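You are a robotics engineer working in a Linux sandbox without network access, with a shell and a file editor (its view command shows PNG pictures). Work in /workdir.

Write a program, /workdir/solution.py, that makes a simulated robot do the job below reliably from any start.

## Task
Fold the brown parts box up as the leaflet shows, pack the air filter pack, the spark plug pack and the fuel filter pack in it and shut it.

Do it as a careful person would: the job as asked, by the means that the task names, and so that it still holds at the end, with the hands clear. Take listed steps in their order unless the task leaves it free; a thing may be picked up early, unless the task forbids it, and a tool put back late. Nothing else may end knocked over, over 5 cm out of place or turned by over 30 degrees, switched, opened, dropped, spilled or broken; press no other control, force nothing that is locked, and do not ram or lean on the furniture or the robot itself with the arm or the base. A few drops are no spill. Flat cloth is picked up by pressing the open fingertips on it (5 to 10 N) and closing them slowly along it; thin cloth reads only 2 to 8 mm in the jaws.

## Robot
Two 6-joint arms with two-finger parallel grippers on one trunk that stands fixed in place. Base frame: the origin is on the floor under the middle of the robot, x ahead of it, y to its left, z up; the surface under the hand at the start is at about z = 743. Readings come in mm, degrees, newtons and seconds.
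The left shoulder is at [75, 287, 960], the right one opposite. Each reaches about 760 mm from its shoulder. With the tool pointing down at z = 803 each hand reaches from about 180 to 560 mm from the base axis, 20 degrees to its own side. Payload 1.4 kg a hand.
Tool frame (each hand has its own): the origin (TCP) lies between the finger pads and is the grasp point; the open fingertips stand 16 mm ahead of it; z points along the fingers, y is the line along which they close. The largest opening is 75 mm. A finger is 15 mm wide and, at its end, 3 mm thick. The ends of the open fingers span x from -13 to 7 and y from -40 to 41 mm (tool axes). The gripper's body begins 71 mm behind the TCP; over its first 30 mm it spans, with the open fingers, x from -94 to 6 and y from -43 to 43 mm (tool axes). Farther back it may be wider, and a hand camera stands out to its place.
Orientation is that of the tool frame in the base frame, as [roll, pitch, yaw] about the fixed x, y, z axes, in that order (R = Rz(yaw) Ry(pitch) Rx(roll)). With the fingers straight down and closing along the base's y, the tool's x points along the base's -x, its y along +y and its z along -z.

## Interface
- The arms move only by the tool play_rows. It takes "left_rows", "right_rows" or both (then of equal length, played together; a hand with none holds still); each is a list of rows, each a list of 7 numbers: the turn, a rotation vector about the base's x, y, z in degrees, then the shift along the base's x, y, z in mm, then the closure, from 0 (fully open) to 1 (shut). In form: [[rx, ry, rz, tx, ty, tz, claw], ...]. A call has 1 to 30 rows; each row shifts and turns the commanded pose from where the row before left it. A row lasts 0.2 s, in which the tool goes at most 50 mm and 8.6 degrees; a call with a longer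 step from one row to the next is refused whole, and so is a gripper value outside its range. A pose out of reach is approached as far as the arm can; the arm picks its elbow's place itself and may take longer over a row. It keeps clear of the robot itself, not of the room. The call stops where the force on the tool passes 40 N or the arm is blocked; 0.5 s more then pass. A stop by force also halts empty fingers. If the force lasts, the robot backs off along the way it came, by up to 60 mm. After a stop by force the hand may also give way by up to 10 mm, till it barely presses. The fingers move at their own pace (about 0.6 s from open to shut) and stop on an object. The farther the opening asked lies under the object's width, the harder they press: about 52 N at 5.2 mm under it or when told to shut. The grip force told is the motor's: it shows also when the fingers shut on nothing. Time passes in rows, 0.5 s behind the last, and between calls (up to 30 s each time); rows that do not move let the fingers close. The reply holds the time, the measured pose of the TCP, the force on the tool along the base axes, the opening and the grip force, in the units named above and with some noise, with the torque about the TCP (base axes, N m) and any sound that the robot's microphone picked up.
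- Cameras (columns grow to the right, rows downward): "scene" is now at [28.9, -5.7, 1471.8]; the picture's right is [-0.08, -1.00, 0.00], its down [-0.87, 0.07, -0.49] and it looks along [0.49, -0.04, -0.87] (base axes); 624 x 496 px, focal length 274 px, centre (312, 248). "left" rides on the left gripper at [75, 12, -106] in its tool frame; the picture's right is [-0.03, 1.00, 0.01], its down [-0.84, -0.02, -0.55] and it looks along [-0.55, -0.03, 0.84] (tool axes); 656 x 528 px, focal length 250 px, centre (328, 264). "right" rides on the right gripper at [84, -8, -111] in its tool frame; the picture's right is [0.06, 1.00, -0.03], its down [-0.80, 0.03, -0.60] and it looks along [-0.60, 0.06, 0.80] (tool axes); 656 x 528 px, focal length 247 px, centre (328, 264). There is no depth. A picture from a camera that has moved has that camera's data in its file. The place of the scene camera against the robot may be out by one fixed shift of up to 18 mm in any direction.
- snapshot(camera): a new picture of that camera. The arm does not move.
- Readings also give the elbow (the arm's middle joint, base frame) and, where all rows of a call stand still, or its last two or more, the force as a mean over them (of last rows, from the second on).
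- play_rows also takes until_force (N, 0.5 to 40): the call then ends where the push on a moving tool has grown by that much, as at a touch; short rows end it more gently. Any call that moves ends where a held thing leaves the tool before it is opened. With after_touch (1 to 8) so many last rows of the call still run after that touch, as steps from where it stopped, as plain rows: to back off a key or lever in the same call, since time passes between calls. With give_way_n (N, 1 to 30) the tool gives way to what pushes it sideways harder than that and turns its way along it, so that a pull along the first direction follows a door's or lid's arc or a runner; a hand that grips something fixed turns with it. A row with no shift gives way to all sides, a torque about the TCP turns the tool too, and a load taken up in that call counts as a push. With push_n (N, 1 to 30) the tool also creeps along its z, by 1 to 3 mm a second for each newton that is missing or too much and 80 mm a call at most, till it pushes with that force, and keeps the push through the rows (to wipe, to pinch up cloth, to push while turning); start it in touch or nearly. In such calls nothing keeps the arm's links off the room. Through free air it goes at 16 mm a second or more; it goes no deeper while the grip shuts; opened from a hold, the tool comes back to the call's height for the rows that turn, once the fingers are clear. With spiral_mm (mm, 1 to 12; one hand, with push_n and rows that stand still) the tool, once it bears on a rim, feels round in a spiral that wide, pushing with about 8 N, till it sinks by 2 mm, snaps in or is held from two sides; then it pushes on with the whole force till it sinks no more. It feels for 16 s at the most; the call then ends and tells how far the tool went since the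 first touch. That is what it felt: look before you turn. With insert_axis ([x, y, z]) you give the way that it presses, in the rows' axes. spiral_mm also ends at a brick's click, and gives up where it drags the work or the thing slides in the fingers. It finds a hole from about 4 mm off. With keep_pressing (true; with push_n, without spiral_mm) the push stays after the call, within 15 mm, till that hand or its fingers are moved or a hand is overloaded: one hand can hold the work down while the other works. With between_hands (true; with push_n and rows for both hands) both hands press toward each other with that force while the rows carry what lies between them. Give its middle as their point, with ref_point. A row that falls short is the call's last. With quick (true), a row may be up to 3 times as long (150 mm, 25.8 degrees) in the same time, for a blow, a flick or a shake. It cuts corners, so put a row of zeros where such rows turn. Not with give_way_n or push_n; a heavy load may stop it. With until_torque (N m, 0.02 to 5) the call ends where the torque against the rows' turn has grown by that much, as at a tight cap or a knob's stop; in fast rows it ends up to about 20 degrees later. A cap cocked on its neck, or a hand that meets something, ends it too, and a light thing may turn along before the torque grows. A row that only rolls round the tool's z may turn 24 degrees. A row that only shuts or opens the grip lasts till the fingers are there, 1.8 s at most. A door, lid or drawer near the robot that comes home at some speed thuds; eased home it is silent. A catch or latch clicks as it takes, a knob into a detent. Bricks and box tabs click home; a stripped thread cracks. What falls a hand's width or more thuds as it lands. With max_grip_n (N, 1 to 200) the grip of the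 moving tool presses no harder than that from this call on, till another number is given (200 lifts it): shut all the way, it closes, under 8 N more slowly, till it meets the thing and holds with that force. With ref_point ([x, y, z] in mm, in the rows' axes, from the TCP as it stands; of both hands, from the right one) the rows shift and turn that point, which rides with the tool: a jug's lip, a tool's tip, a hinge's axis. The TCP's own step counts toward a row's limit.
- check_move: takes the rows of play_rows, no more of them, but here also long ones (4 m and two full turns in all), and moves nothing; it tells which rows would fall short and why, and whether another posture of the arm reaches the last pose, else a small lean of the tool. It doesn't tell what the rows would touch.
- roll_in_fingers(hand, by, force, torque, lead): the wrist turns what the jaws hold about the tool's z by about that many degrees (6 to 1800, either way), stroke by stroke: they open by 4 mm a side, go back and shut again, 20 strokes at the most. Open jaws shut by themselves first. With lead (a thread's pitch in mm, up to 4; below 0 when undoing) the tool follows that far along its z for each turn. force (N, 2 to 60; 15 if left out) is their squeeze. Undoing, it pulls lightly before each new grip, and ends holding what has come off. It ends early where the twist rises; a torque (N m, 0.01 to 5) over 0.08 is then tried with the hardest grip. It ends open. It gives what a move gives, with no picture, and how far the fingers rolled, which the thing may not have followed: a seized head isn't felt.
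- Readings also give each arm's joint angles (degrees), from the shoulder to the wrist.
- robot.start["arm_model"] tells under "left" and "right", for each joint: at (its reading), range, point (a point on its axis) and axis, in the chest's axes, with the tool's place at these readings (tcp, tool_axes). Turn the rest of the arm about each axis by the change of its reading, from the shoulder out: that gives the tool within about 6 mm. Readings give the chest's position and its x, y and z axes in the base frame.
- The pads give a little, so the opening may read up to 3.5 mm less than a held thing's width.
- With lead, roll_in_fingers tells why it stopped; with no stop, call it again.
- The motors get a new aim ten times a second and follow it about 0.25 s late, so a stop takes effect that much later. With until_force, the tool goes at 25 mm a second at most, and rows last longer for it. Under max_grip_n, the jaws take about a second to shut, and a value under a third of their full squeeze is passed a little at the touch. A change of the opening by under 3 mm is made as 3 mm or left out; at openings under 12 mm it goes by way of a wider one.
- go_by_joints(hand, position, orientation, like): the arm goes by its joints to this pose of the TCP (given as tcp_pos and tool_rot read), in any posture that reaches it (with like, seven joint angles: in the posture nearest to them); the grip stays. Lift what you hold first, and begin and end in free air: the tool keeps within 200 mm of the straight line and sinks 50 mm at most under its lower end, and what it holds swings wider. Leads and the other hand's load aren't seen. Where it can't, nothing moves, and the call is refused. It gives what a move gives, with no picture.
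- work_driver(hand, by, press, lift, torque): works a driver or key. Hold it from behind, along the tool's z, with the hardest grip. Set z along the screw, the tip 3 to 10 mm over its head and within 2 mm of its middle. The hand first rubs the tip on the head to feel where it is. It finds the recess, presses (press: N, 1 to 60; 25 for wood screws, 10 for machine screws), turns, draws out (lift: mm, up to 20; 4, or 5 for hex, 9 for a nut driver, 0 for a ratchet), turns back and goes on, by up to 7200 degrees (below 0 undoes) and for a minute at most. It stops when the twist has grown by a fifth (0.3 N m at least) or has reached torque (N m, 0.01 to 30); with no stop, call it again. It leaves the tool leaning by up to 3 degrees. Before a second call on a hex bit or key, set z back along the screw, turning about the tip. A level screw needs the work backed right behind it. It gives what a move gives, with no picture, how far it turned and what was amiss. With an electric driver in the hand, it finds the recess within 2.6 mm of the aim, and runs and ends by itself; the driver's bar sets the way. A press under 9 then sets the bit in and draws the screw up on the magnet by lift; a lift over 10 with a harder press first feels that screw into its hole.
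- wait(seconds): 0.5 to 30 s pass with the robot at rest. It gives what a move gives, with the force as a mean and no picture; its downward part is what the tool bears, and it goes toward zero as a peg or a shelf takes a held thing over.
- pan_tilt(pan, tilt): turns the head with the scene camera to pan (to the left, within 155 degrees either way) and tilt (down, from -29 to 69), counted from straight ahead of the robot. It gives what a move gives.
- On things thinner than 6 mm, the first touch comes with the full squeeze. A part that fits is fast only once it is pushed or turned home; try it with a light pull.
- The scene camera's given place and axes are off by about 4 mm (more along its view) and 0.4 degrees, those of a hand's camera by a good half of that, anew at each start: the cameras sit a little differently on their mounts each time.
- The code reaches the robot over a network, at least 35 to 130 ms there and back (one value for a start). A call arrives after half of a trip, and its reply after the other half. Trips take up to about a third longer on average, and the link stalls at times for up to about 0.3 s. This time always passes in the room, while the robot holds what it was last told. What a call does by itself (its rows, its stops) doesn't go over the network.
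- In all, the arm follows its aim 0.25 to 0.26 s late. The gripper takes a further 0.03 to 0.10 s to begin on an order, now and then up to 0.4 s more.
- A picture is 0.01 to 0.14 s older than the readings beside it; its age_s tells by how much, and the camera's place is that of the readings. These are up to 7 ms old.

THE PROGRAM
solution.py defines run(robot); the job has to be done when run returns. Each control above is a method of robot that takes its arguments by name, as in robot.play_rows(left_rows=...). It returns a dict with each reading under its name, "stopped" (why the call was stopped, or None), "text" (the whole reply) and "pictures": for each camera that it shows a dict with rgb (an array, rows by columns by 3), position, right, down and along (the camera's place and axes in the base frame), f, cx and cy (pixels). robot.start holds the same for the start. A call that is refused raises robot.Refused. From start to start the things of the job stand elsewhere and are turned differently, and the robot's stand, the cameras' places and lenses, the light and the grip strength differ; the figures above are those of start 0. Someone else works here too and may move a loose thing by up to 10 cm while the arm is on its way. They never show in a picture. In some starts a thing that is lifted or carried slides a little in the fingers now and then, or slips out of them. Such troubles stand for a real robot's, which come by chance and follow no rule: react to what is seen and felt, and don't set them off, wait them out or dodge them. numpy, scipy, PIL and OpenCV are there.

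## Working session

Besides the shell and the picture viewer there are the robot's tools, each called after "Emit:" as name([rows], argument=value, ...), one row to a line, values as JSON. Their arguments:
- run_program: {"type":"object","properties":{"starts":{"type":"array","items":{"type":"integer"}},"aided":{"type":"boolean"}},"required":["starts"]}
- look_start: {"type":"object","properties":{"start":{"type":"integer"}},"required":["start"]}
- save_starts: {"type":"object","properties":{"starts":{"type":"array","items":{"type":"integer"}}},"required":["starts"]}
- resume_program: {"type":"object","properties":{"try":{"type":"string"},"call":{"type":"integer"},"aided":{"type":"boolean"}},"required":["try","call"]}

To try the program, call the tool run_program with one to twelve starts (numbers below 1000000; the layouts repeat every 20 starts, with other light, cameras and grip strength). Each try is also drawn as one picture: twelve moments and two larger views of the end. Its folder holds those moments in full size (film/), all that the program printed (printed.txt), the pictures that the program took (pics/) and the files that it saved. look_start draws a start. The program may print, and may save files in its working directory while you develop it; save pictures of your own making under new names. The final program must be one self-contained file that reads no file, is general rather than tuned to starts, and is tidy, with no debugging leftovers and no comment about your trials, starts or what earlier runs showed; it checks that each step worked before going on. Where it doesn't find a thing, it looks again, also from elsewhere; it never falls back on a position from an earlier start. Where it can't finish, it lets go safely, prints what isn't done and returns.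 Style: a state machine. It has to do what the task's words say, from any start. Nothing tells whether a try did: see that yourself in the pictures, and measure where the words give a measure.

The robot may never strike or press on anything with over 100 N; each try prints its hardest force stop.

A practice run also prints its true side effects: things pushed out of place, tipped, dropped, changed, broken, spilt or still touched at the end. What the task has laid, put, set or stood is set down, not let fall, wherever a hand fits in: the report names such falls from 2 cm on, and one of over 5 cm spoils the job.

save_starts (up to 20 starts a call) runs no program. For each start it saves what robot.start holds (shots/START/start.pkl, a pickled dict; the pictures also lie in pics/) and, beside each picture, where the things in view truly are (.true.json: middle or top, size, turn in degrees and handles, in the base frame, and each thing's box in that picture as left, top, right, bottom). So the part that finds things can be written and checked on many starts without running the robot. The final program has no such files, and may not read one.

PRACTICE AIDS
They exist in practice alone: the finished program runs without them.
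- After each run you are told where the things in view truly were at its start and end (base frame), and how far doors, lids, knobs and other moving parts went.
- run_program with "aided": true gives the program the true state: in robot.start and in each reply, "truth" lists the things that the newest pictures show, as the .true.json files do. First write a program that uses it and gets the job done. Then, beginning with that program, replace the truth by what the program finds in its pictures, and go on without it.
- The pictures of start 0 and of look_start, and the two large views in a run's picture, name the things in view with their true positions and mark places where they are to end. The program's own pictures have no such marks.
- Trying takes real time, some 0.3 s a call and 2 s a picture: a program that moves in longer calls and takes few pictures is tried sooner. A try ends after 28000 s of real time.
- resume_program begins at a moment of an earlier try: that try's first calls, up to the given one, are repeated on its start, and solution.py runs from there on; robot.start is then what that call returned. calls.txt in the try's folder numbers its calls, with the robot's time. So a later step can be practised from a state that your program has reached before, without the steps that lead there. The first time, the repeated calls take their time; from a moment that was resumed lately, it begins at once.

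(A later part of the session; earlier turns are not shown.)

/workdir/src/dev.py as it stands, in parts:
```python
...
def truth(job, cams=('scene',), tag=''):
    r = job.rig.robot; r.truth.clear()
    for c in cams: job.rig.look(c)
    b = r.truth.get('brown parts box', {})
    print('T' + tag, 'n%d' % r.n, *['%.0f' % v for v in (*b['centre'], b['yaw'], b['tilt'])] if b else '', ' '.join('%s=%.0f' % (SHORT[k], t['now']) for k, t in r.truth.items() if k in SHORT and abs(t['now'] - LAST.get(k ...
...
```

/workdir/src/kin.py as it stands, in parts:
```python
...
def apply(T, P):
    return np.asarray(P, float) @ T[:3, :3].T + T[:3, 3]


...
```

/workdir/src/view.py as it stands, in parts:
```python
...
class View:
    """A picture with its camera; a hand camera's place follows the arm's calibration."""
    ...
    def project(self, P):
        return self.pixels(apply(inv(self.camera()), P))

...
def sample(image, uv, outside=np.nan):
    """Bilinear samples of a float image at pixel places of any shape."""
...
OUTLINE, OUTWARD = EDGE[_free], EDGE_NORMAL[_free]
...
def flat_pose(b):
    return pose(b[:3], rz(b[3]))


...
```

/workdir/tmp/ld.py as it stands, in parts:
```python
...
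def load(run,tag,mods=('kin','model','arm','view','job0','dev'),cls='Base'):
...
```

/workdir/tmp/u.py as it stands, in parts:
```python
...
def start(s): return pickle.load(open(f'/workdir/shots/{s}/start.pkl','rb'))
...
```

```bash
cd /workdir && sed -n 251,470p src/job.py
```

```text
            self.rig.move(hand, [pin(-2.5, OPENING - 8, press, -8, claw=1 - (OPENING - 20) / OPENING), pin(-2.5, OPENING - 8, press, -8, rows=6)], max_grip_n=squeeze)
            width = arm.width
            self.rig.move(hand, [pin(a, width - a ** 2 / 200, press, min(a, 5.0)) for a in np.arange(0, tilt + 1, 3.0)])
            print("   pry", width, arm.width, *np.round(crease.polar(self.tip(hand, open_finger(R(0), crease.out, arm.width)))), self.tip(hand, open_finger(R(0), -crease.out, arm.width)) - spot); truth(self, (hand,))
            reached = crease.polar(self.tip(hand, open_finger(R(0), crease.out, arm.width)))[0]
            self.rig.move(hand, [pin(a, width - a ** 2 / 200, press, 2.0) for a in np.arange(tilt - 6, 5, -6)] + [pin(5, OPENING, press, 0, claw=0.0), pin(5, OPENING, press, 0, rows=2)])
        self.rig.move(hand, [pin(5, OPENING, 0, 0)], max_grip_n=200)
        self.angles[name] = set_of(reached)
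        self.rise(hand)

    def crank(self, hand, crease, stance, stop, force=1.5, most=16.0, stride=16.0):
        """Pushes a panel round its crease, with as much force as it asks for; gives the angle reached and the force."""
        angle = crease.polar(self.tip(hand, stance(0).finger))[0]
        log = []
        for _ in range(36):
            aim = min(angle + stride, stop + 4)
            self.rig.move(hand, [self.on_arc(crease, stance, aim, force, rows=2)])
            angle, r = crease.polar(self.tip(hand, stance(aim).finger))
            log.append("%.0f/%.0f/%.1f" % (angle, r, force))
            if angle > stop - 2 or force >= most:
                break
            force = float(np.clip(force + np.clip(0.15 * (aim - angle - 3), -1.5, 2.0), 0.0, most))
        print("   crank", *log)
        return angle, force

    def on_arc(self, crease, stance, angle, force=0.0, **more):
        s = stance(angle)
        push = crease.tangent(angle - 5) * force - crease.radial(angle - 5) * s.press
        return self.way(crease.point(angle, s.radius), s.R, s.finger, push, 1 - s.width / OPENING, **more)

    def overfold(self, name, hand, along, stop=176.0, most=16.0):
        """Folds a pried panel over its parent and lets it spring back."""
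        crease, length = Crease(name, self.angles, along), panel_length(name)
        s = np.sign(crease.out[0].round())

        def stance(a):
            radius, press = length - 11 * np.sin(np.radians(np.clip(a + 10, 0, 90))), np.interp(a, (25, 60), (3, 0))
            if s == 0:
                return Stance(hand_frame(0, (0, -np.interp(a, (60, 150), (36, 20)))), -crease.out, radius, 0.0, press)
            return Stance(self.across(hand, -s * np.interp(a, (40, 100), (10, 7)), np.interp(a, (40, 120), (18, 28))), crease.out, radius, OPENING, press)

        first, edge = stance(0), crease.point(0, length * np.cos(np.radians(self.angles[name])))
        self.hover(hand, edge + crease.out * 14, first.R, first.finger, 1 - first.width / OPENING)
        self.locate(hand, loose={name: 8})
        self.rig.move(hand, [self.way(edge + crease.out * 14 + UP * 6, first.R, first.finger), self.way(edge + crease.out * 8, first.R, first.finger, rows=2),
                             self.way(edge, first.R, first.finger, -crease.out * 3, rows=3)])
        angle, force = self.crank(hand, crease, stance, stop, 2.0, most)
        truth(self, (hand,))
        self.rig.move(hand, [self.on_arc(crease, stance, a, min(force, 6) * max(0, a - 80) / 100) for a in np.arange(angle - 8, 60, -10)])
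        self.angles[name] = set_of(angle)
        self.rise(hand)

    def fold_ear(self, name, hand, stop=154.0):
        """Leads an ear round by its lower edge, far enough that it stays square to its side, and stands that side up."""
        s, e, side = (1 if name.endswith("+") else -1), self.end(hand), "side" + name[-1]
        crease = Crease(name, {side: 90}, s * (96.5 + 11))

        def stance(a):
            R = self.across(hand, -s * np.interp(a, (50, 120), (9, 0)), 26)
            return Stance(R, (s, 0, 0), np.interp(a, (20, 90, 160), (48, 35, 40)))

        first = stance(0)
        self.hover(hand, crease.point(-70, first.radius), first.R, first.finger, claw=0.0, height=65)
        self.locate(hand, loose={side: 8, name: 8})
        self.rig.move(hand, [self.on_arc(crease, stance, a, step=20) for a in (-70, -55, -40)])
        angle, _ = self.crank(hand, crease, stance, stop, 1.0, 6.0)
        truth(self, (hand,))
        self.angles[name] = set_of(angle)
        R = self.across(hand, 3 * s, 26)
        self.rig.move(hand, [self.on_arc(crease, stance, a) for a in (135, 115, 95, 70, 45, 15)]
                      + [self.way((s * x, e * y, z), R, first.finger, step=15) for x, y, z in ((122, 100, 25), (122, 62, 30), (95, 62, 30), (104, 62, 30), (106, 62, 70))])
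        self.angles[side] = 90.0
        self.rise(hand)

    def fold_front(self):
        """Raises the front wall, rolls the inner wall over the ears and pinches it home."""
        hand, holder = self.fore, self.aft
        wall = Crease("front", {})
        roll = Crease("rim", {"front": 90})
        roll.origin = roll.origin + (0, 3.5, 2.5)
        self.hold(holder, (0, 40), self.across(holder, 5, 32), 24.0)

        def lifting(a):
            return Stance(hand_frame(0, (0, np.interp(a, (30, 90), (36, 26)))), (0, 1, 0), np.interp(a, (5, 60), (104, 99)),
                          np.interp(a, (30, 70), (0, 54)), np.interp(a, (25, 50), (2.0, 0)))

        def rolling(a):
            lean = np.interp(a, (0, 80, 160), (26, 16, 0))
            width = min(54.0, (roll.point(a, 43)[1] + 83.5) / np.cos(np.radians(lean))) if a > 80 else 54.0
            return Stance(hand_frame(0, (0, lean)), (0, 1, 0), 43.0, width)

        first = lifting(0)
        self.hover(hand, wall.point(0, 125), first.R, first.finger, claw=1.0)
        self.locate(hand, loose={"inner": 8})
        self.rig.move(hand, [self.way(wall.point(0, 125) + UP * 3, first.R, first.finger), self.way(wall.point(0, 106) + UP * 1, first.R, first.finger, (0, 2, 0), rows=3)])
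        _, force = self.crank(hand, wall, lifting, 88, 1.0, 8.0, 9.0)
        truth(self, (hand, "scene"))
        _, force = self.crank(hand, roll, rolling, 100, force, 10.0)
        self.rig.move(hand, [self.way(roll.point(a, 43), rolling(a).R, rolling(a).finger, -UP * force, 1 - rolling(a).width / OPENING, rows=3)
                             for a in (115, 130, 145)], max_grip_n=25)
        R = hand_frame()
        self.rig.move(hand, [self.way((0, -70, 9), R, push=-UP * 3, rows=3)])
        for grip in (25, 35, 60):
            self.rig.move(hand, [self.way((0, -77, 10), R, claw=1.0, rows=2), Way(rows=5)], max_grip_n=grip)
            print("   pinch", self.arm[hand].width, self.tip(hand)); truth(self, (hand,))
            if self.arm[hand].width < 11:
                break
        self.rig.move(hand, [Way(claw=0.6, rows=3)], max_grip_n=200)
        self.park(hand)
        self.let_go(holder)
        self.angles.update(dict.fromkeys(("front", "rim", "inner", "fear+", "fear-", "side+", "side-"), 90.0))

    def press_rim(self):
        hand, R, p = self.fore, self.across(self.fore), np.array([0, -76.5, 55.0])
        self.hover(hand, p, R, claw=1.0)
        self.locate(hand)
        self.rig.move(hand, [self.way(p + UP * 8, R), self.way(p, R, rows=2)])
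        for force in (5, 10, 18, 28):
            self.rig.move(hand, [self.way(p, R, push=-UP * force, rows=2)])
            print("   press", force, self.tip(hand) - p); truth(self, (hand,))
        self.let_go(hand)

    def clamp(self):
        holder, wall = self.fore, np.array([0, -78.0, 28.0])
        self.hover(holder, wall, hand_frame(), claw=0.55, height=55)
        self.locate(holder)
        self.rig.move(holder, [self.way(wall, hand_frame(), step=15), Way(claw=1.0, rows=4), Way(rows=3), self.way(wall, hand_frame(0, (0, -3)), push=-UP * 15)])
        print("   wall", self.arm[holder].width)

    def tuck_ear(self, name, hand):
        s = 1 if name.endswith("+") else -1
        crease = Crease(name, {"side" + name[-1]: 90}, s * (96.5 + 28))

        def stance(a):
            return Stance(self.across(hand, 0, 26), (s, 0, 0), np.interp(a, (20, 90, 160), (42, 35, 40)))

        first = stance(20)
        self.hover(hand, crease.point(20, first.radius), first.R, first.finger, claw=0.0, height=65)
        self.locate(hand, loose={name: 8})
        self.rig.move(hand, [self.on_arc(crease, stance, a, step=20) for a in (20, 35, 50)])
        angle, _ = self.crank(hand, crease, stance, 166, 1.0, 6.0)
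        truth(self, (hand,))
        self.angles[name] = 92
        self.rig.move(hand, [self.on_arc(crease, stance, a) for a in (150, 135, 115, 95, 70)])
        self.rise(hand)
        truth(self, (hand,))

    def raise_back(self):
        """Folds the back wall up by the lid, while the other hand holds the box by its front wall."""
        hand, holder = self.aft, self.fore
        back, lid = Crease("back", {}), Crease("lid", {"back": 90})
        wall = np.array([0, -78.0, 28.0])
        grasp = Crease("flap", {}).point(self.angles["flap"], 24, 0)

        def carried(a, lean=None, **more):
            return self.way(back.point(a, 206.5, 0), hand_frame(0, (0, min(a, 12) if lean is None else lean)), np.array([0, 0, 24.0]), **more)

        self.hover(hand, grasp, hand_frame(), claw=0.25)
        self.rig.move(hand, [self.way((*grasp[:2], 8), hand_frame()), carried(0, claw=1.0, rows=4), Way(rows=9)], max_grip_n=15)
        print("   flap", self.arm[hand].width)
        self.rig.move(hand, [carried(a) for a in range(4, 53, 4)])
        truth(self, (holder,))
        self.rig.move(hand, [carried(a) for a in range(46, 19, -6)] + [carried(18, 0), carried(18, 0, claw=0.6, rows=3)])
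        truth(self, (hand,))
        first = lid_lifting(0)
        self.rig.move(hand, [self.way((0, 255, 155), hand_frame()), self.way((0, 330, 130), first.R, claw=1.0), self.way((0, 310, 8), first.R), self.on_arc(back, lid_lifting, 2, rows=3)], max_grip_n=200)
        self.crank(hand, back, lid_lifting, 95, 0.5, 5.0, 6.0)
        truth(self, (holder, "scene"))
        self.crank(hand, lid, lid_closing, 24, 1.5, 6.0, 7.0)
        truth(self, (holder, "scene"))
        self.rig.move(hand, [self.on_arc(back, lid_lifting, a) for a in (90, 80, 70, 60)])
        self.rig.move(holder, [self.way(wall, hand_frame()), Way(claw=0.55, rows=3), self.way(wall + UP * 55, hand_frame())])
        self.angles.update(back=48, lid=16)
        truth(self, (holder, "scene"))

    def shut_lid(self):
        """Swings the lid over against a backing finger, which then tucks the flap in."""
        hand, guide = self.aft, self.fore
        back, lid = Crease("back", {}), Crease("lid", {"back": 90})
        slope = hand_frame(0, (0, 45))
        self.rig.move(guide, [self.way((0, -100, 75), slope, claw=1.0), self.way((0, -95, 46), slope), self.way((0, -85.5, 45), slope, rows=2)])
        self.rig.move(hand, [self.on_arc(back, lid_lifting, a, 0.5) for a in range(65, 100, 5)] + [self.on_arc(lid, lid_closing, a, 1.5) for a in range(18, 63, 4)])
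        truth(self, (guide,))

        def fork(a, radius, width, lean):
            R = hand_frame(0, (0, lean))
            return lid.point(a, radius), R, open_finger(R, (0, 1, 0), width), 1 - width / OPENING

        p, R, finger, claw = fork(44, 140, OPENING, 12)
        self.rig.move(guide, [self.way((0, -125, 55), slope), self.way((0, -130, 175), R), self.way(p + UP * 15, R, finger, claw=claw, rows=3)])
        lag = self.steer(guide, [fork(a, 140, OPENING, 8) for a in (56, 64, 67, 67)])
        self.rig.move(hand, [self.way((0, 85, 38), lid_closing(0).R, claw=1.0, rows=6)])
        lag = self.steer(guide, [fork(66, 141, 48, 8), fork(66, 130, 46, 12), fork(66, 118, 44, 18)], lag)
        for radius in (103, 96, 89):
            lag = self.steer(guide, [fork(65, radius + d, 44, 20) for d in (6, 0, 0)], lag)
            print("   lag", lag, self.tip(hand)); truth(self, (guide,))
            lower = self.steer(guide, [fork(a, radius, 44, 20) for a in (70, 74, 77, 78)], lag)
            print("   lag", lower, self.tip(hand), lid.polar(self.tip(guide, fork(78, radius, 44, 20)[2]))); truth(self, (guide,))
            if lower[2] > -10:
                break
        self.steer(guide, [fork(79, radius + 6, 60, 16), fork(79, radius + 10, OPENING, 10)], lower * UP)
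        truth(self, (guide,))
        self.let_go(hand)
        p, R, finger, _ = fork(92, radius + 10, OPENING, 10)
        self.rig.move(guide, [self.way(p, R, finger, -UP * 2, step=6), self.way(p, R, finger, -UP * 8, rows=3)])
        print("   lid", lid.polar(self.tip(guide, finger))); truth(self, (guide,))
        self.let_go(guide)


def lid_lifting(a):
    return Stance(hand_frame(0, (0, -38)), (0, -1, 0), np.interp(a, (10, 50, 90), (197, 190, 172)), 0.0)


def lid_closing(a):
    return Stance(hand_frame(0, (0, -36)), (0, -1, 0), min(116, 53 / np.sin(np.radians(max(a, 1)))), np.interp(a, (5, 25), (0, OPENING)))
```

```bash
cd /workdir && cat src/dev.py src/exp.py src/exp2.py build.py p.sh dry.py tmp/lib.py tmp/mos.py
```

```text
import pickle, base64, zlib, io, traceback
np.set_printoptions(suppress=True, linewidth=200, precision=1)
CHECK = False
class Proxy:
    def __init__(s, robot, n=0):
        s._r = robot; s.n = n; s.start = robot.start; s.Refused = robot.Refused; s.truth = {}; s.t = 0
        s._note(robot.start)
    def _note(s, r):
        for t in r.get('truth', []) or []:
            s.truth[t['name'].replace('brown parts box ', '')] = t
        s.t = r.get('t', s.t)
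        known = ('t:', 'chest', 'head', 'taken') + tuple(h + k for h in ('left_', 'right_') for k in ('tcp_pos', 'tool_rot', 'contact_force', 'wrist_torque', 'grip_', 'joint a', 'elbow', 'mean force')) + ('left joints allow', 'right joints allow')
        for line in r.get('text', '').splitlines():
            if not line.startswith(known): print('   #', s.n, line[:200])
    def __getattr__(s, k):
        f = getattr(s._r, k)
        def g(**kw):
            if k == 'play_rows' and CHECK:
                t = s._r.check_move(**{a: b for a, b in kw.items() if a.endswith('rows')})['text']; s.n += 1
                if t not in s.__dict__.setdefault('seen', set()): print('   ?', s.n, t[:420].replace(chr(10), '|')); s.seen.add(t)
            r = f(**kw); s.n += 1; s._note(r); return r
        return g
class _P(pickle.Pickler):
    def persistent_id(s, o):
        if isinstance(o, Proxy): return 'robot'
        if isinstance(o, type) and o.__name__ in globals() and globals()[o.__name__] is o and o.__module__ == Proxy.__module__: return 'c:' + o.__name__
class _U(pickle.Unpickler):
    def persistent_load(s, i): return s.robot if i == 'robot' else globals()[i[2:]]
def save_state(job, tag):
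    f = io.BytesIO(); keep = job.survey.shots; job.survey.shots = []
    _P(f).dump(job.__dict__); job.survey.shots = keep
    open('state_%s_%d.pkl' % (tag, job.rig.robot.n), 'wb').write(f.getvalue())
    print('== saved', tag, 'call', job.rig.robot.n, 't', job.rig.robot.t)
def load_state(cls, robot):
    u = _U(io.BytesIO(zlib.decompress(base64.b64decode(RESUME[1])))); u.robot = Proxy(robot, RESUME[0])
    job = cls(u.robot) if 'arm_model' in robot.start else cls.__new__(cls); job.__dict__.update(u.load())
    return job
SHORT = {'left side': 'side-', 'right side': 'side+', 'left front ear': 'fear-', 'right front ear': 'fear+', 'left back ear': 'bear-', 'right back ear': 'bear+', 'front wall': 'front', 'wall top': 'rim', 'inner wall': 'inner', 'back wall': 'back', 'lid': 'lid', 'lid flap': 'flap', 'left lid wing': 'wing-', 'right lid wing': 'wing+'}
LAST = {}
def truth(job, cams=('scene',), tag=''):
    r = job.rig.robot; r.truth.clear()
    for c in cams: job.rig.look(c)
    b = r.truth.get('brown parts box', {})
    print('T' + tag, 'n%d' % r.n, *['%.0f' % v for v in (*b['centre'], b['yaw'], b['tilt'])] if b else '', ' '.join('%s=%.0f' % (SHORT[k], t['now']) for k, t in r.truth.items() if k in SHORT and abs(t['now'] - LAST.get(k, 0)) > 1.9 and LAST.update({k: t['now']}) is None))
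def quiet(f):
    def g(robot):
        try: f(robot)
        except Exception: traceback.print_exc(file=__import__('sys').stdout)
        print(' ' * 3000)
    return g
def run(robot):
    if RESUME: job=load_state(Folder,robot)
    else:
        job=Folder(Proxy(robot))
        if 'DRY' in globals(): job.park(*HANDS); job.set_box([324,-103,735,2]); job.survey=Survey(job.arm,[324,-103,735,2],0)
        else: job.find()
        job.slide(flat_pose([385 if "DRY" in globals() else 400,-85,job.box[2,3],0]),{'right':((0,-50),job.across('right',5,15)),'left':((0,220),job.across('left',5,15))})
        job.park(*HANDS,claw=0)
        if 'DRY' not in globals(): job.find()
        job.calibrate(); truth(job); save_state(job,'cal')
    job.pry('side+',job.fore,-30); truth(job); save_state(job,'c1')
    job.pry('side-',job.fore,-20); truth(job); save_state(job,'c2')
    job.park(job.fore)
    job.overfold('side+',job.fore,-55,40); truth(job,('right',)); save_state(job,'o1')
    job.park(job.fore,job.aft)
    job.overfold('side-',job.aft,55,-40); truth(job,('left',)); save_state(job,'o2')

def run(robot):
    job=load_state(Folder,robot); h=job.fore
    for y,f in ((-65,6),(-70,20)):
        job.hover(h,np.array([0,y,80.]),hand_frame(),claw=1.0)
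        job.rig.move(h,[job.way((0,y,52),hand_frame(),step=8),job.way((0,y,50),hand_frame(),push=-UP*f,rows=3)])
        print(job.tip(h)); LAST.clear(); truth(job,(h,'scene'))
        job.rig.move(h,[job.way((0,y,50),hand_frame()),job.way((0,y,90),hand_frame(),step=4)]); truth(job,(h,'scene'))
        job.rig.rest(30); job.rig.rest(30); truth(job,(h,'scene'))
    job.park(h); truth(job)
import sys,glob,base64,zlib,os
# usage: build.py mod1,mod2,.. [run tag]   (dev build, optional resume state)
mods=['kin','model','arm','view']+sys.argv[1].split(',')
src=''.join(open(f'/workdir/src/{m}.py').read() for m in mods)
res='None'
if len(sys.argv)>2:
    f=glob.glob(f'/workdir/runs/{sys.argv[2]}*/state_{sys.argv[3]}_*.pkl')[0]; n=int(f[:-4].split('_')[-1])
    res=repr((n,base64.b64encode(zlib.compress(open(f,'rb').read())).decode())); print('resume',os.path.basename(os.path.dirname(f)),n)
open('/workdir/solution.py','w').write(src+'\nRESUME='+res+'\nrun=quiet(run)\n')
#!/bin/bash
# p.sh [run prefix]: printed.txt of the last (or given) run
d=$(ls -d runs/${1}* | tail -1); echo $d; sed 's/ *$//' $d/printed.txt | cut -c1-${W:-220}
# dry run of solution.py: kinematics only (arms follow exactly) + clearance report; truth angles are all argv[1]
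import pickle,sys,collections,inspect,numpy as np
from scipy.spatial import ConvexHull
g={'__name__':'sol'}; exec(compile(open('solution.py').read(),'solution.py','exec'),g)
st=pickle.load(open('shots/7/start.pkl','rb'))
ap=g['apply']
def box(x,y,z): return np.array([[a,b,c] for a in x for b in y for c in z],float)
def pts(V):
    h=ConvexHull(V); E={tuple(sorted((s[i],s[(i+1)%3]))) for s in h.simplices for i in range(3)}
    return np.vstack([np.linspace(V[a],V[b],int(np.linalg.norm(V[a]-V[b])/10)+2) for a,b in E]),h.equations
_c={}
def hand(w):
    w=round(w/5)*5
    if w not in _c:
        F=g['FINGER']
        _c[w]={'finger':None,'f1':pts((F+[0,w/2,0])),'f2':pts((F+[0,w/2,0])*[1,-1,1]),'body':pts(box((-94,8),(-50,50),(-68,-105))),
               'wrist':pts(box((-76,-12),(-32,32),(-105,-240))),'cam':pts(box((55,110),(-32,32),(-92,-140))),'brk':pts(box((-12,80),(-20,20),(-120,-150)))}
        del _c[w]['finger']
    return _c[w]
def parts(a,q,c):
    T,P,_=a.chain.frames(q+a.offset)
    out={k:(ap(T,p),e,g['inv'](T)) for k,(p,e) in hand(75*(1-c)).items()}
    caps={'fore':np.linspace(P[2],P[3],14),'w2':np.linspace(P[3],P[4],4)}
    return out,caps
def dist(P,part): return (ap(part[2],P)@part[1][:,:3].T+part[1][:,3]).max(1).min()
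PL=pts(box((-100,150),(-400,400),(870,919)))+(np.eye(4),)
worst={}; Z0=[735]
def note(k,d,where):
    if d<8 and d<worst.get((where,k),99): worst[(where,k)]=d
def check(s,cur,where,z0):
    A={h:parts(s.arm[h],*cur[h]) for h in cur}
    for h,o in (('left','right'),('right','left')):
        for k,p in A[h][0].items():
            note((h,k,'plate'),dist(p[0],PL),where)
            if k[0]!='f': note((h,k,'table'),p[0][:,2].min()-z0,where)
            for k2,p2 in A[o][0].items():
                if np.linalg.norm(p[0].mean(0)-p2[0].mean(0))<190: note((h,k,o,k2),dist(p[0],p2),where)
            for k2,c in A[o][1].items(): note((h,k,o,k2),dist(c,p)-36,where)
        for k,c in A[h][1].items(): note((h,k,'plate'),dist(c,PL)-36,where)
    for k,c in A['left'][1].items():
        for k2,c2 in A['right'][1].items(): note((k,k2),np.linalg.norm(c[:,None]-c2,axis=2).min()-72,where)
class R:
    start=st; Refused=Exception
    def __getattr__(s,k): return lambda **kw: {'text':''}
src=open('solution.py').read().split('\n'); first=next(i for i,l in enumerate(src) if l.startswith('# ---- The job'))
def play(s,tracks,**o):
    fr=[f for f in inspect.stack(0)[1:] if f.filename=='solution.py' and f.lineno>first]
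    where='<'.join('%s:%d'%(f.function,f.lineno) for f in fr[:3] if f.function!='g')
    n=max(map(len,tracks.values()))
    for k in range(n):
        cur={h:(a.q,a.claw) for h,a in s.arm.items()}
        for h,t in tracks.items(): cur[h]=t[min(k,len(t)-1)][:2]
        if k%2==0 or k==n-1: check(s,cur,where,Z0[0])
    for h,t in tracks.items():
        a=s.arm[h]; a.q,a.claw,a.push=t[-1]; a.q_read=a.q.copy(); a.as_read=a.chain.fk(a.q); a.aim=a.as_read.copy(); a.width=75*(1-a.claw)
        for q,c,F in t:
            m=a.chain.margin(q+a.wind_up(q,F))
            if m<2: note((h,'joint margin'),m,where)
    return True
g['Rig'].play=play; g['Rig'].rest=lambda s,t=0:None; g['Rig'].look=lambda s,c:None
def truth(job,*a,**k): job.rig.robot.truth=collections.defaultdict(lambda:{'now':float(sys.argv[1]) if len(sys.argv)>1 else 999})
g['truth']=truth; g['save_state']=lambda *a:None; g['print']=lambda *a,**k:None; g['DRY']=True
g['open']=lambda *a:open('/dev/null','wb')
g['run'](R())
by=collections.defaultdict(list)
for (w,k),d in worst.items(): by[w].append((d,k))
for w,l in by.items(): print(w,*['%s %.0f;'%(' '.join(k),d) for d,k in sorted(l)[:2]])
print('dry done')
import sys; sys.path.insert(0,'/workdir/tmp')
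from u import *
for _n in ('kin','model','arm','view'): exec(compile(open(f'/workdir/src/{_n}.py').read(),_n,'exec'))
np.set_printoptions(suppress=True,linewidth=200,precision=2)
import sys,glob,cv2,numpy as np
# mos.py run cols scale sel...   sel: index into sorted pics (python slice or int); hand pics are turned upright
fs=sorted(glob.glob(glob.glob(f'/workdir/runs/{sys.argv[1]}*')[0]+'/pics/*.png'))
cols=int(sys.argv[2]); sc=float(sys.argv[3]); sel=[]
for a in sys.argv[4:]:
    if a in('left','right','scene'): fs=[f for f in fs if a in f]; continue
    sel+= fs[slice(*[int(x) if x else None for x in a.split(':')])] if ':' in a else [fs[int(a)]]
ims=[]
for f in sel:
    m=cv2.imread(f)
    if 'scene' in f: m=cv2.resize(m[130:380,157:467],(656,528),interpolation=cv2.INTER_CUBIC)
    else: m=m[::-1,::-1].copy()
    m=cv2.convertScaleAbs(m,alpha=min(2,235/np.percentile(m,97)))
    m=cv2.resize(m,None,fx=sc,fy=sc,interpolation=cv2.INTER_AREA); cv2.putText(m,f.split('/')[-1][:-4],(3,14),0,.5,(0,255,255),1); ims.append(m)
while len(ims)%cols: ims.append(ims[0]*0)
cv2.imwrite('/workdir/tmp/a.png',np.vstack([np.hstack(ims[i:i+cols]) for i in range(0,len(ims),cols)]))
```

```bash
cd /workdir && cat tmp/u.py tmp/top.py; ls shots/3 shots/3/pics; python3 -c "
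import json
for t in json.load(open('shots/3/pics/000_scene.true.json')) if isinstance(json.load(open('shots/3/pics/000_scene.true.json')),list) else json.load(open('shots/3/pics/000_scene.true.json'))['things']:
    if 'pack' in t['name'] or t['name']=='brown parts box': print(t)
"
```

```text
import numpy as np, json, pickle
def ray(c,u,v):
    d=np.array(c['along'])+np.array(c['right'])*(u-c['cx'])/c['f']+np.array(c['down'])*(v-c['cy'])/c['f']
    return np.array(c['position'],float),d
def onz(c,u,v,z):
    p,d=ray(c,u,v); return p+d*(z-p[2])/d[2]
def truth(s):
    T={}
    for c in ['scene','left','right']:
        for t in json.load(open(f'/workdir/shots/{s}/pics/000_{c}.true.json'))['things']:
            T[t['name']]=t
    return T
def start(s): return pickle.load(open(f'/workdir/shots/{s}/start.pkl','rb'))
import cv2
from scipy.spatial.transform import Rotation as Rot
def pic(path):
    c=json.load(open(path+'.json')); c['rgb']=cv2.imread(path+'.png')[:,:,::-1].copy(); return c
def camR(c): 
    return np.array([c['right'],c['down'],c['along']]).T
def proj(c,P):
    q=(np.asarray(P,float)-c['position'])@camR(c)
    return q[...,:2]/q[...,2:]*c['f']+[c['cx'],c['cy']]
from lib import *
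ims=[]
for s in range(20):
    st=start(s); v=View(st['pictures']['scene']); z=truth(s)['brown parts box']['centre'][2]
    c=3.6; xs=np.arange(850,50,-c); ys=np.arange(650,-650,-c)
    G=np.stack([*np.meshgrid(xs,ys,indexing='ij'),np.full((len(xs),len(ys)),z)],-1)
    m=sample(v.rgb[...,::-1].astype(np.float32),v.project(G),0.0); m=np.clip(m*200/np.percentile(m,95),0,255).astype(np.uint8)
    px=lambda x,y:(int((650-y)/c),int((850-x)/c))
    for x in (200,300,400,500,600,700):
        for y in (-400,-200,0,200,400): cv2.circle(m,px(x,y),1,(255,0,255),-1)
    cv2.putText(m,str(s),(3,14),0,.5,(0,255,255),2); ims.append(m)
cv2.imwrite('/workdir/tmp/a.png',np.vstack([np.hstack(ims[i:i+4]) for i in range(0,20,4)]))
shots/3:
pics
start.pkl

shots/3/pics:
000_left.json
000_left.png
000_left.true.json
000_right.json
000_right.png
000_right.true.json
000_scene.json
000_scene.png
000_scene.true.json
{'name': 'brown parts box', 'centre': [356.0, 110.0, 736.0], 'size': [193.0, 163.0, 3.0], 'yaw': 2.0, 'tilt': 0, 'foot_top_z': [735.0, 738.0], 'box': [274, 236, 352, 316]}
{'name': 'air filter pack', 'centre': [517.0, -268.0, 746.0], 'size': [95.0, 56.0, 23.0], 'yaw': -11.0, 'tilt': 0, 'foot_top_z': [735.0, 758.0], 'box': [453, 234, 485, 274]}
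{'name': 'spark plug pack', 'centre': [203.0, 450.0, 747.0], 'size': [88.0, 27.0, 25.0], 'yaw': 28.0, 'tilt': 0, 'foot_top_z': [735.0, 760.0], 'box': [158, 273, 173, 300]}
{'name': 'fuel filter pack', 'centre': [347.0, -137.0, 747.0], 'size': [63.0, 31.0, 24.0], 'yaw': -49.0, 'tilt': 0, 'foot_top_z': [735.0, 759.0], 'box': [396, 294, 414, 312]}
```

View /workdir/start0/pics/000_scene.png

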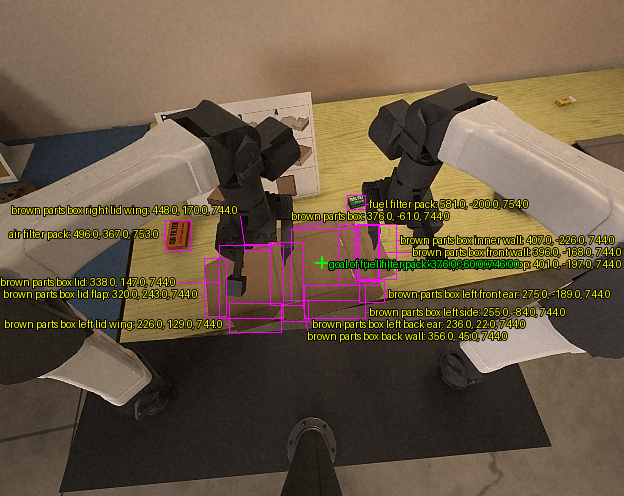

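```bash
cd /workdir && cat > tmp/top2.py <<'EOF'
from lib import *
ims=[]
for s in (0,4,5,6,9,10,13,15,16,17,18,19):
    st=start(s); v=View(st['pictures']['scene']); b=truth(s)['brown parts box']; z=b['centre'][2]
    c=3.0; xs=np.arange(800,50,-c); ys=np.arange(600,-600,-c)
    G=np.stack([*np.meshgrid(xs,ys,indexing='ij'),np.full((len(xs),len(ys)),z)],-1)
    m=sample(v.rgb[...,::-1].astype(np.float32),v.project(G),0.0); m=np.clip(m*200/np.percentile(m,95),0,255).astype(np.uint8)
    px=lambda x,y:(int((600-y)/c),int((800-x)/c))
    B=flat_pose([385,-85,z,0] if abs(b['yaw'])<90 else [385,85,z,180])
    for p in apply(B,OUTLINE): cv2.circle(m,px(*p[:2]),0,(255,0,255),-1)
    cv2.putText(m,str(s),(3,14),0,.5,(0,255,255),2); ims.append(m)
cv2.imwrite('/workdir/tmp/a.png',np.vstack([np.hstack(ims[i:i+3]) for i in range(0,12,3)]))
EOF
python3 tmp/top2.py
```

```text
(no output)
```

View /workdir/tmp/a.png

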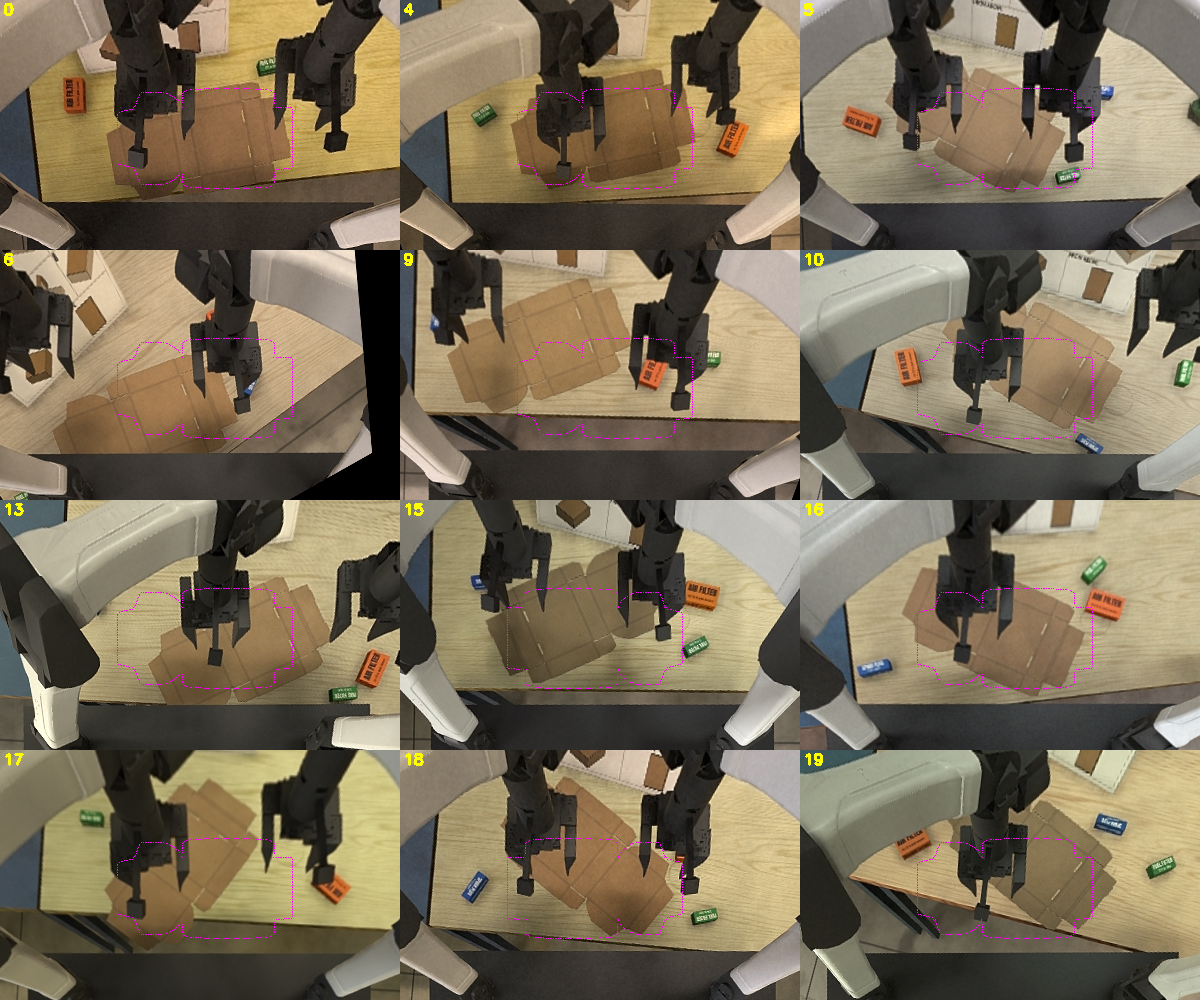

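```bash
cd /workdir && cat > tmp/pk.py <<'EOF'
from lib import *
import json
ims=[];rows={}
for s in range(20):
    st=start(s)
    for c in ('scene','left','right'):
        im=np.asarray(st['pictures'][c]['rgb'])
        for t in json.load(open(f'/workdir/shots/{s}/pics/000_{c}.true.json'))['things']:
            if 'pack' in t['name'] and 'box' in t:
                l,u,r,b=t['box']
                if c!='scene' and r-l>25 and b-u>25 and l>0 and r<655 and u>0:
                    m=max(r-l,b-u)//2+8; cx,cy=(l+r)//2,(u+b)//2
                    ims.append(cv2.resize(cv2.getRectSubPix(im,(2*m,2*m),(cx,cy)),(120,120)))
ims=ims[:30]
while len(ims)%10: ims.append(ims[0]*0)
cv2.imwrite('/workdir/tmp/a.png',np.vstack([np.hstack(ims[i:i+10]) for i in range(0,len(ims),10)])[...,::-1])
print(np.array(st['arm_model']['left']['range']).tolist())
EOF
python3 tmp/pk.py
```

```text
[[-148.0, 173.0], [-88.0, 118.0], [0.0, 0.0], [2.0, 175.0], [-88.0, 88.0], [2.0, 178.0], [-118.0, 118.0]]
```

View /workdir/tmp/a.png

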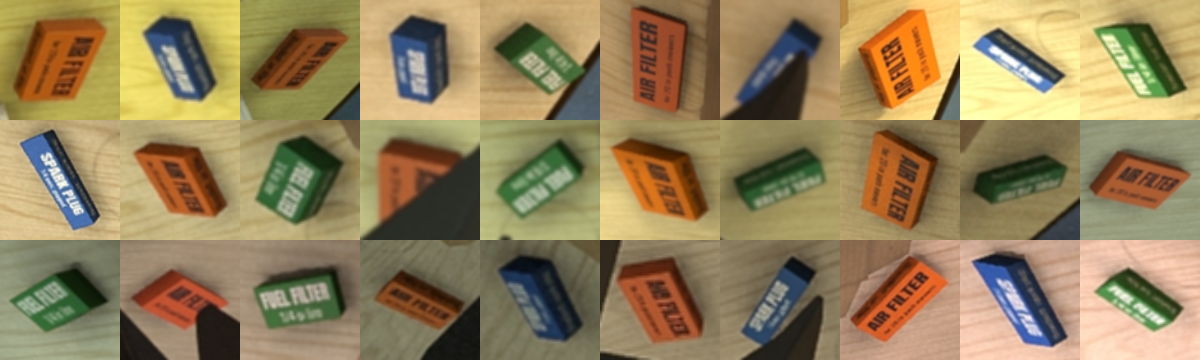

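Emit:
save_starts(starts=[20,21,22,23,24,25,26,27,28,29,30,31,32,33,34,35,36,37,38,39])

```text
shots/20: start.pkl, pics/000_scene.true.json, pics/000_right.true.json, pics/000_left.true.json
shots/21: start.pkl, pics/000_scene.true.json, pics/000_right.true.json, pics/000_left.true.json
shots/22: start.pkl, pics/000_scene.true.json, pics/000_right.true.json, pics/000_left.true.json
shots/23: start.pkl, pics/000_scene.true.json, pics/000_right.true.json, pics/000_left.true.json
shots/24: start.pkl, pics/000_scene.true.json, pics/000_right.true.json, pics/000_left.true.json
shots/25: start.pkl, pics/000_scene.true.json, pics/000_right.true.json, pics/000_left.true.json
shots/26: start.pkl, pics/000_scene.true.json, pics/000_right.true.json, pics/000_left.true.json
shots/27: start.pkl, pics/000_scene.true.json, pics/000_right.true.json, pics/000_left.true.json
shots/28: start.pkl, pics/000_scene.true.json, pics/000_right.true.json, pics/000_left.true.json
shots/29: start.pkl, pics/000_scene.true.json, pics/000_right.true.json, pics/000_left.true.json
shots/30: start.pkl, pics/000_scene.true.json, pics/000_right.true.json, pics/000_left.true.json
shots/31: start.pkl, pics/000_scene.true.json, pics/000_right.true.json, pics/000_left.true.json
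shots/32: start.pkl, pics/000_scene.true.json, pics/000_right.true.json, pics/000_left.true.json
shots/33: start.pkl, pics/000_scene.true.json, pics/000_right.true.json, pics/000_left.true.json
shots/34: start.pkl, pics/000_scene.true.json, pics/000_right.true.json, pics/000_left.true.json
shots/35: start.pkl, pics/000_scene.true.json, pics/000_right.true.json, pics/000_left.true.json
shots/36: start.pkl, pics/000_scene.true.json, pics/000_right.true.json, pics/000_left.true.json
shots/37: start.pkl, pics/000_scene.true.json, pics/000_right.true.json, pics/000_left.true.json
shots/38: start.pkl, pics/000_scene.true.json, pics/000_right.true.json, pics/000_left.true.json
shots/39: start.pkl, pics/000_scene.true.json, pics/000_right.true.json, pics/000_left.true.json
```

```bash
cd /workdir && cat > tmp/pc.py <<'EOF'
from lib import *
import json
img=np.full((560,700,3),255,np.uint8)
px=lambda a,b:(int(300+a*250),int(330-b*250))
cv2.line(img,px(-1.2,0),px(1.6,0),(200,200,200)); cv2.line(img,px(0,-1),px(0,1.4),(200,200,200))
for a in np.arange(-1,1.6,.5):
    for b in np.arange(-1,1.5,.5): cv2.drawMarker(img,px(a,b),(150,150,150),0,5)
col={'air':(0,120,255),'spa':(255,0,0),'fue':(0,170,0)}
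for s in range(40):
    st=start(s); v=View(st['pictures']['scene']); T=truth(s); b=T['brown parts box']
    ch=np.dstack([v.log[...,0]-v.log[...,1],v.log[...,1]-v.log[...,2]])
    B=flat_pose([*b['centre'],b['yaw']])
    for d,c in ((-14,(40,70,110)),(16,(0,0,0))):
        q=sample(v.log,v.project(apply(B,OUTLINE+OUTWARD*d))); q=q[q[:,0]>np.nanpercentile(q[:,0],55)]; m=np.median(q,0)
        cv2.circle(img,px(m[0]-m[1],m[1]-m[2]),3,c,-1 if d<0 else 1)
    for c in ('scene','left','right'):
        L=np.log(np.asarray(st['pictures'][c]['rgb']).astype(np.float32)+6); ch=np.dstack([L[...,0]-L[...,1],L[...,1]-L[...,2]])
        for t in json.load(open(f'/workdir/shots/{s}/pics/000_{c}.true.json'))['things']:
            if 'pack' in t['name'] and 'box' in t and t['name'][:3] in col:
                l,u,r,bb=np.clip(t['box'],0,999); q=ch[u:bb,l:r].reshape(-1,2)
                if len(q)<60: continue
                k=t['name'][:3]; sc={'air':q[:,0],'spa':-q[:,0]-q[:,1],'fue':-q[:,0]}[k]
                m=np.median(q[(sc>np.percentile(sc,75))],0)
                cv2.circle(img,px(*m),2,col[k],-1)
                if c!='scene' and l>6 and u>6:
                    ring=np.vstack([L[u-5,l:r],L[u:bb,l-5]]); m=np.median(ring,0); cv2.circle(img,px(m[0]-m[1],m[1]-m[2]),1,(0,0,0),-1)
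cv2.imwrite('/workdir/tmp/a.png',img)
EOF
python3 tmp/pc.py 2>&1 | tail -3
```

```text
(no output)
```

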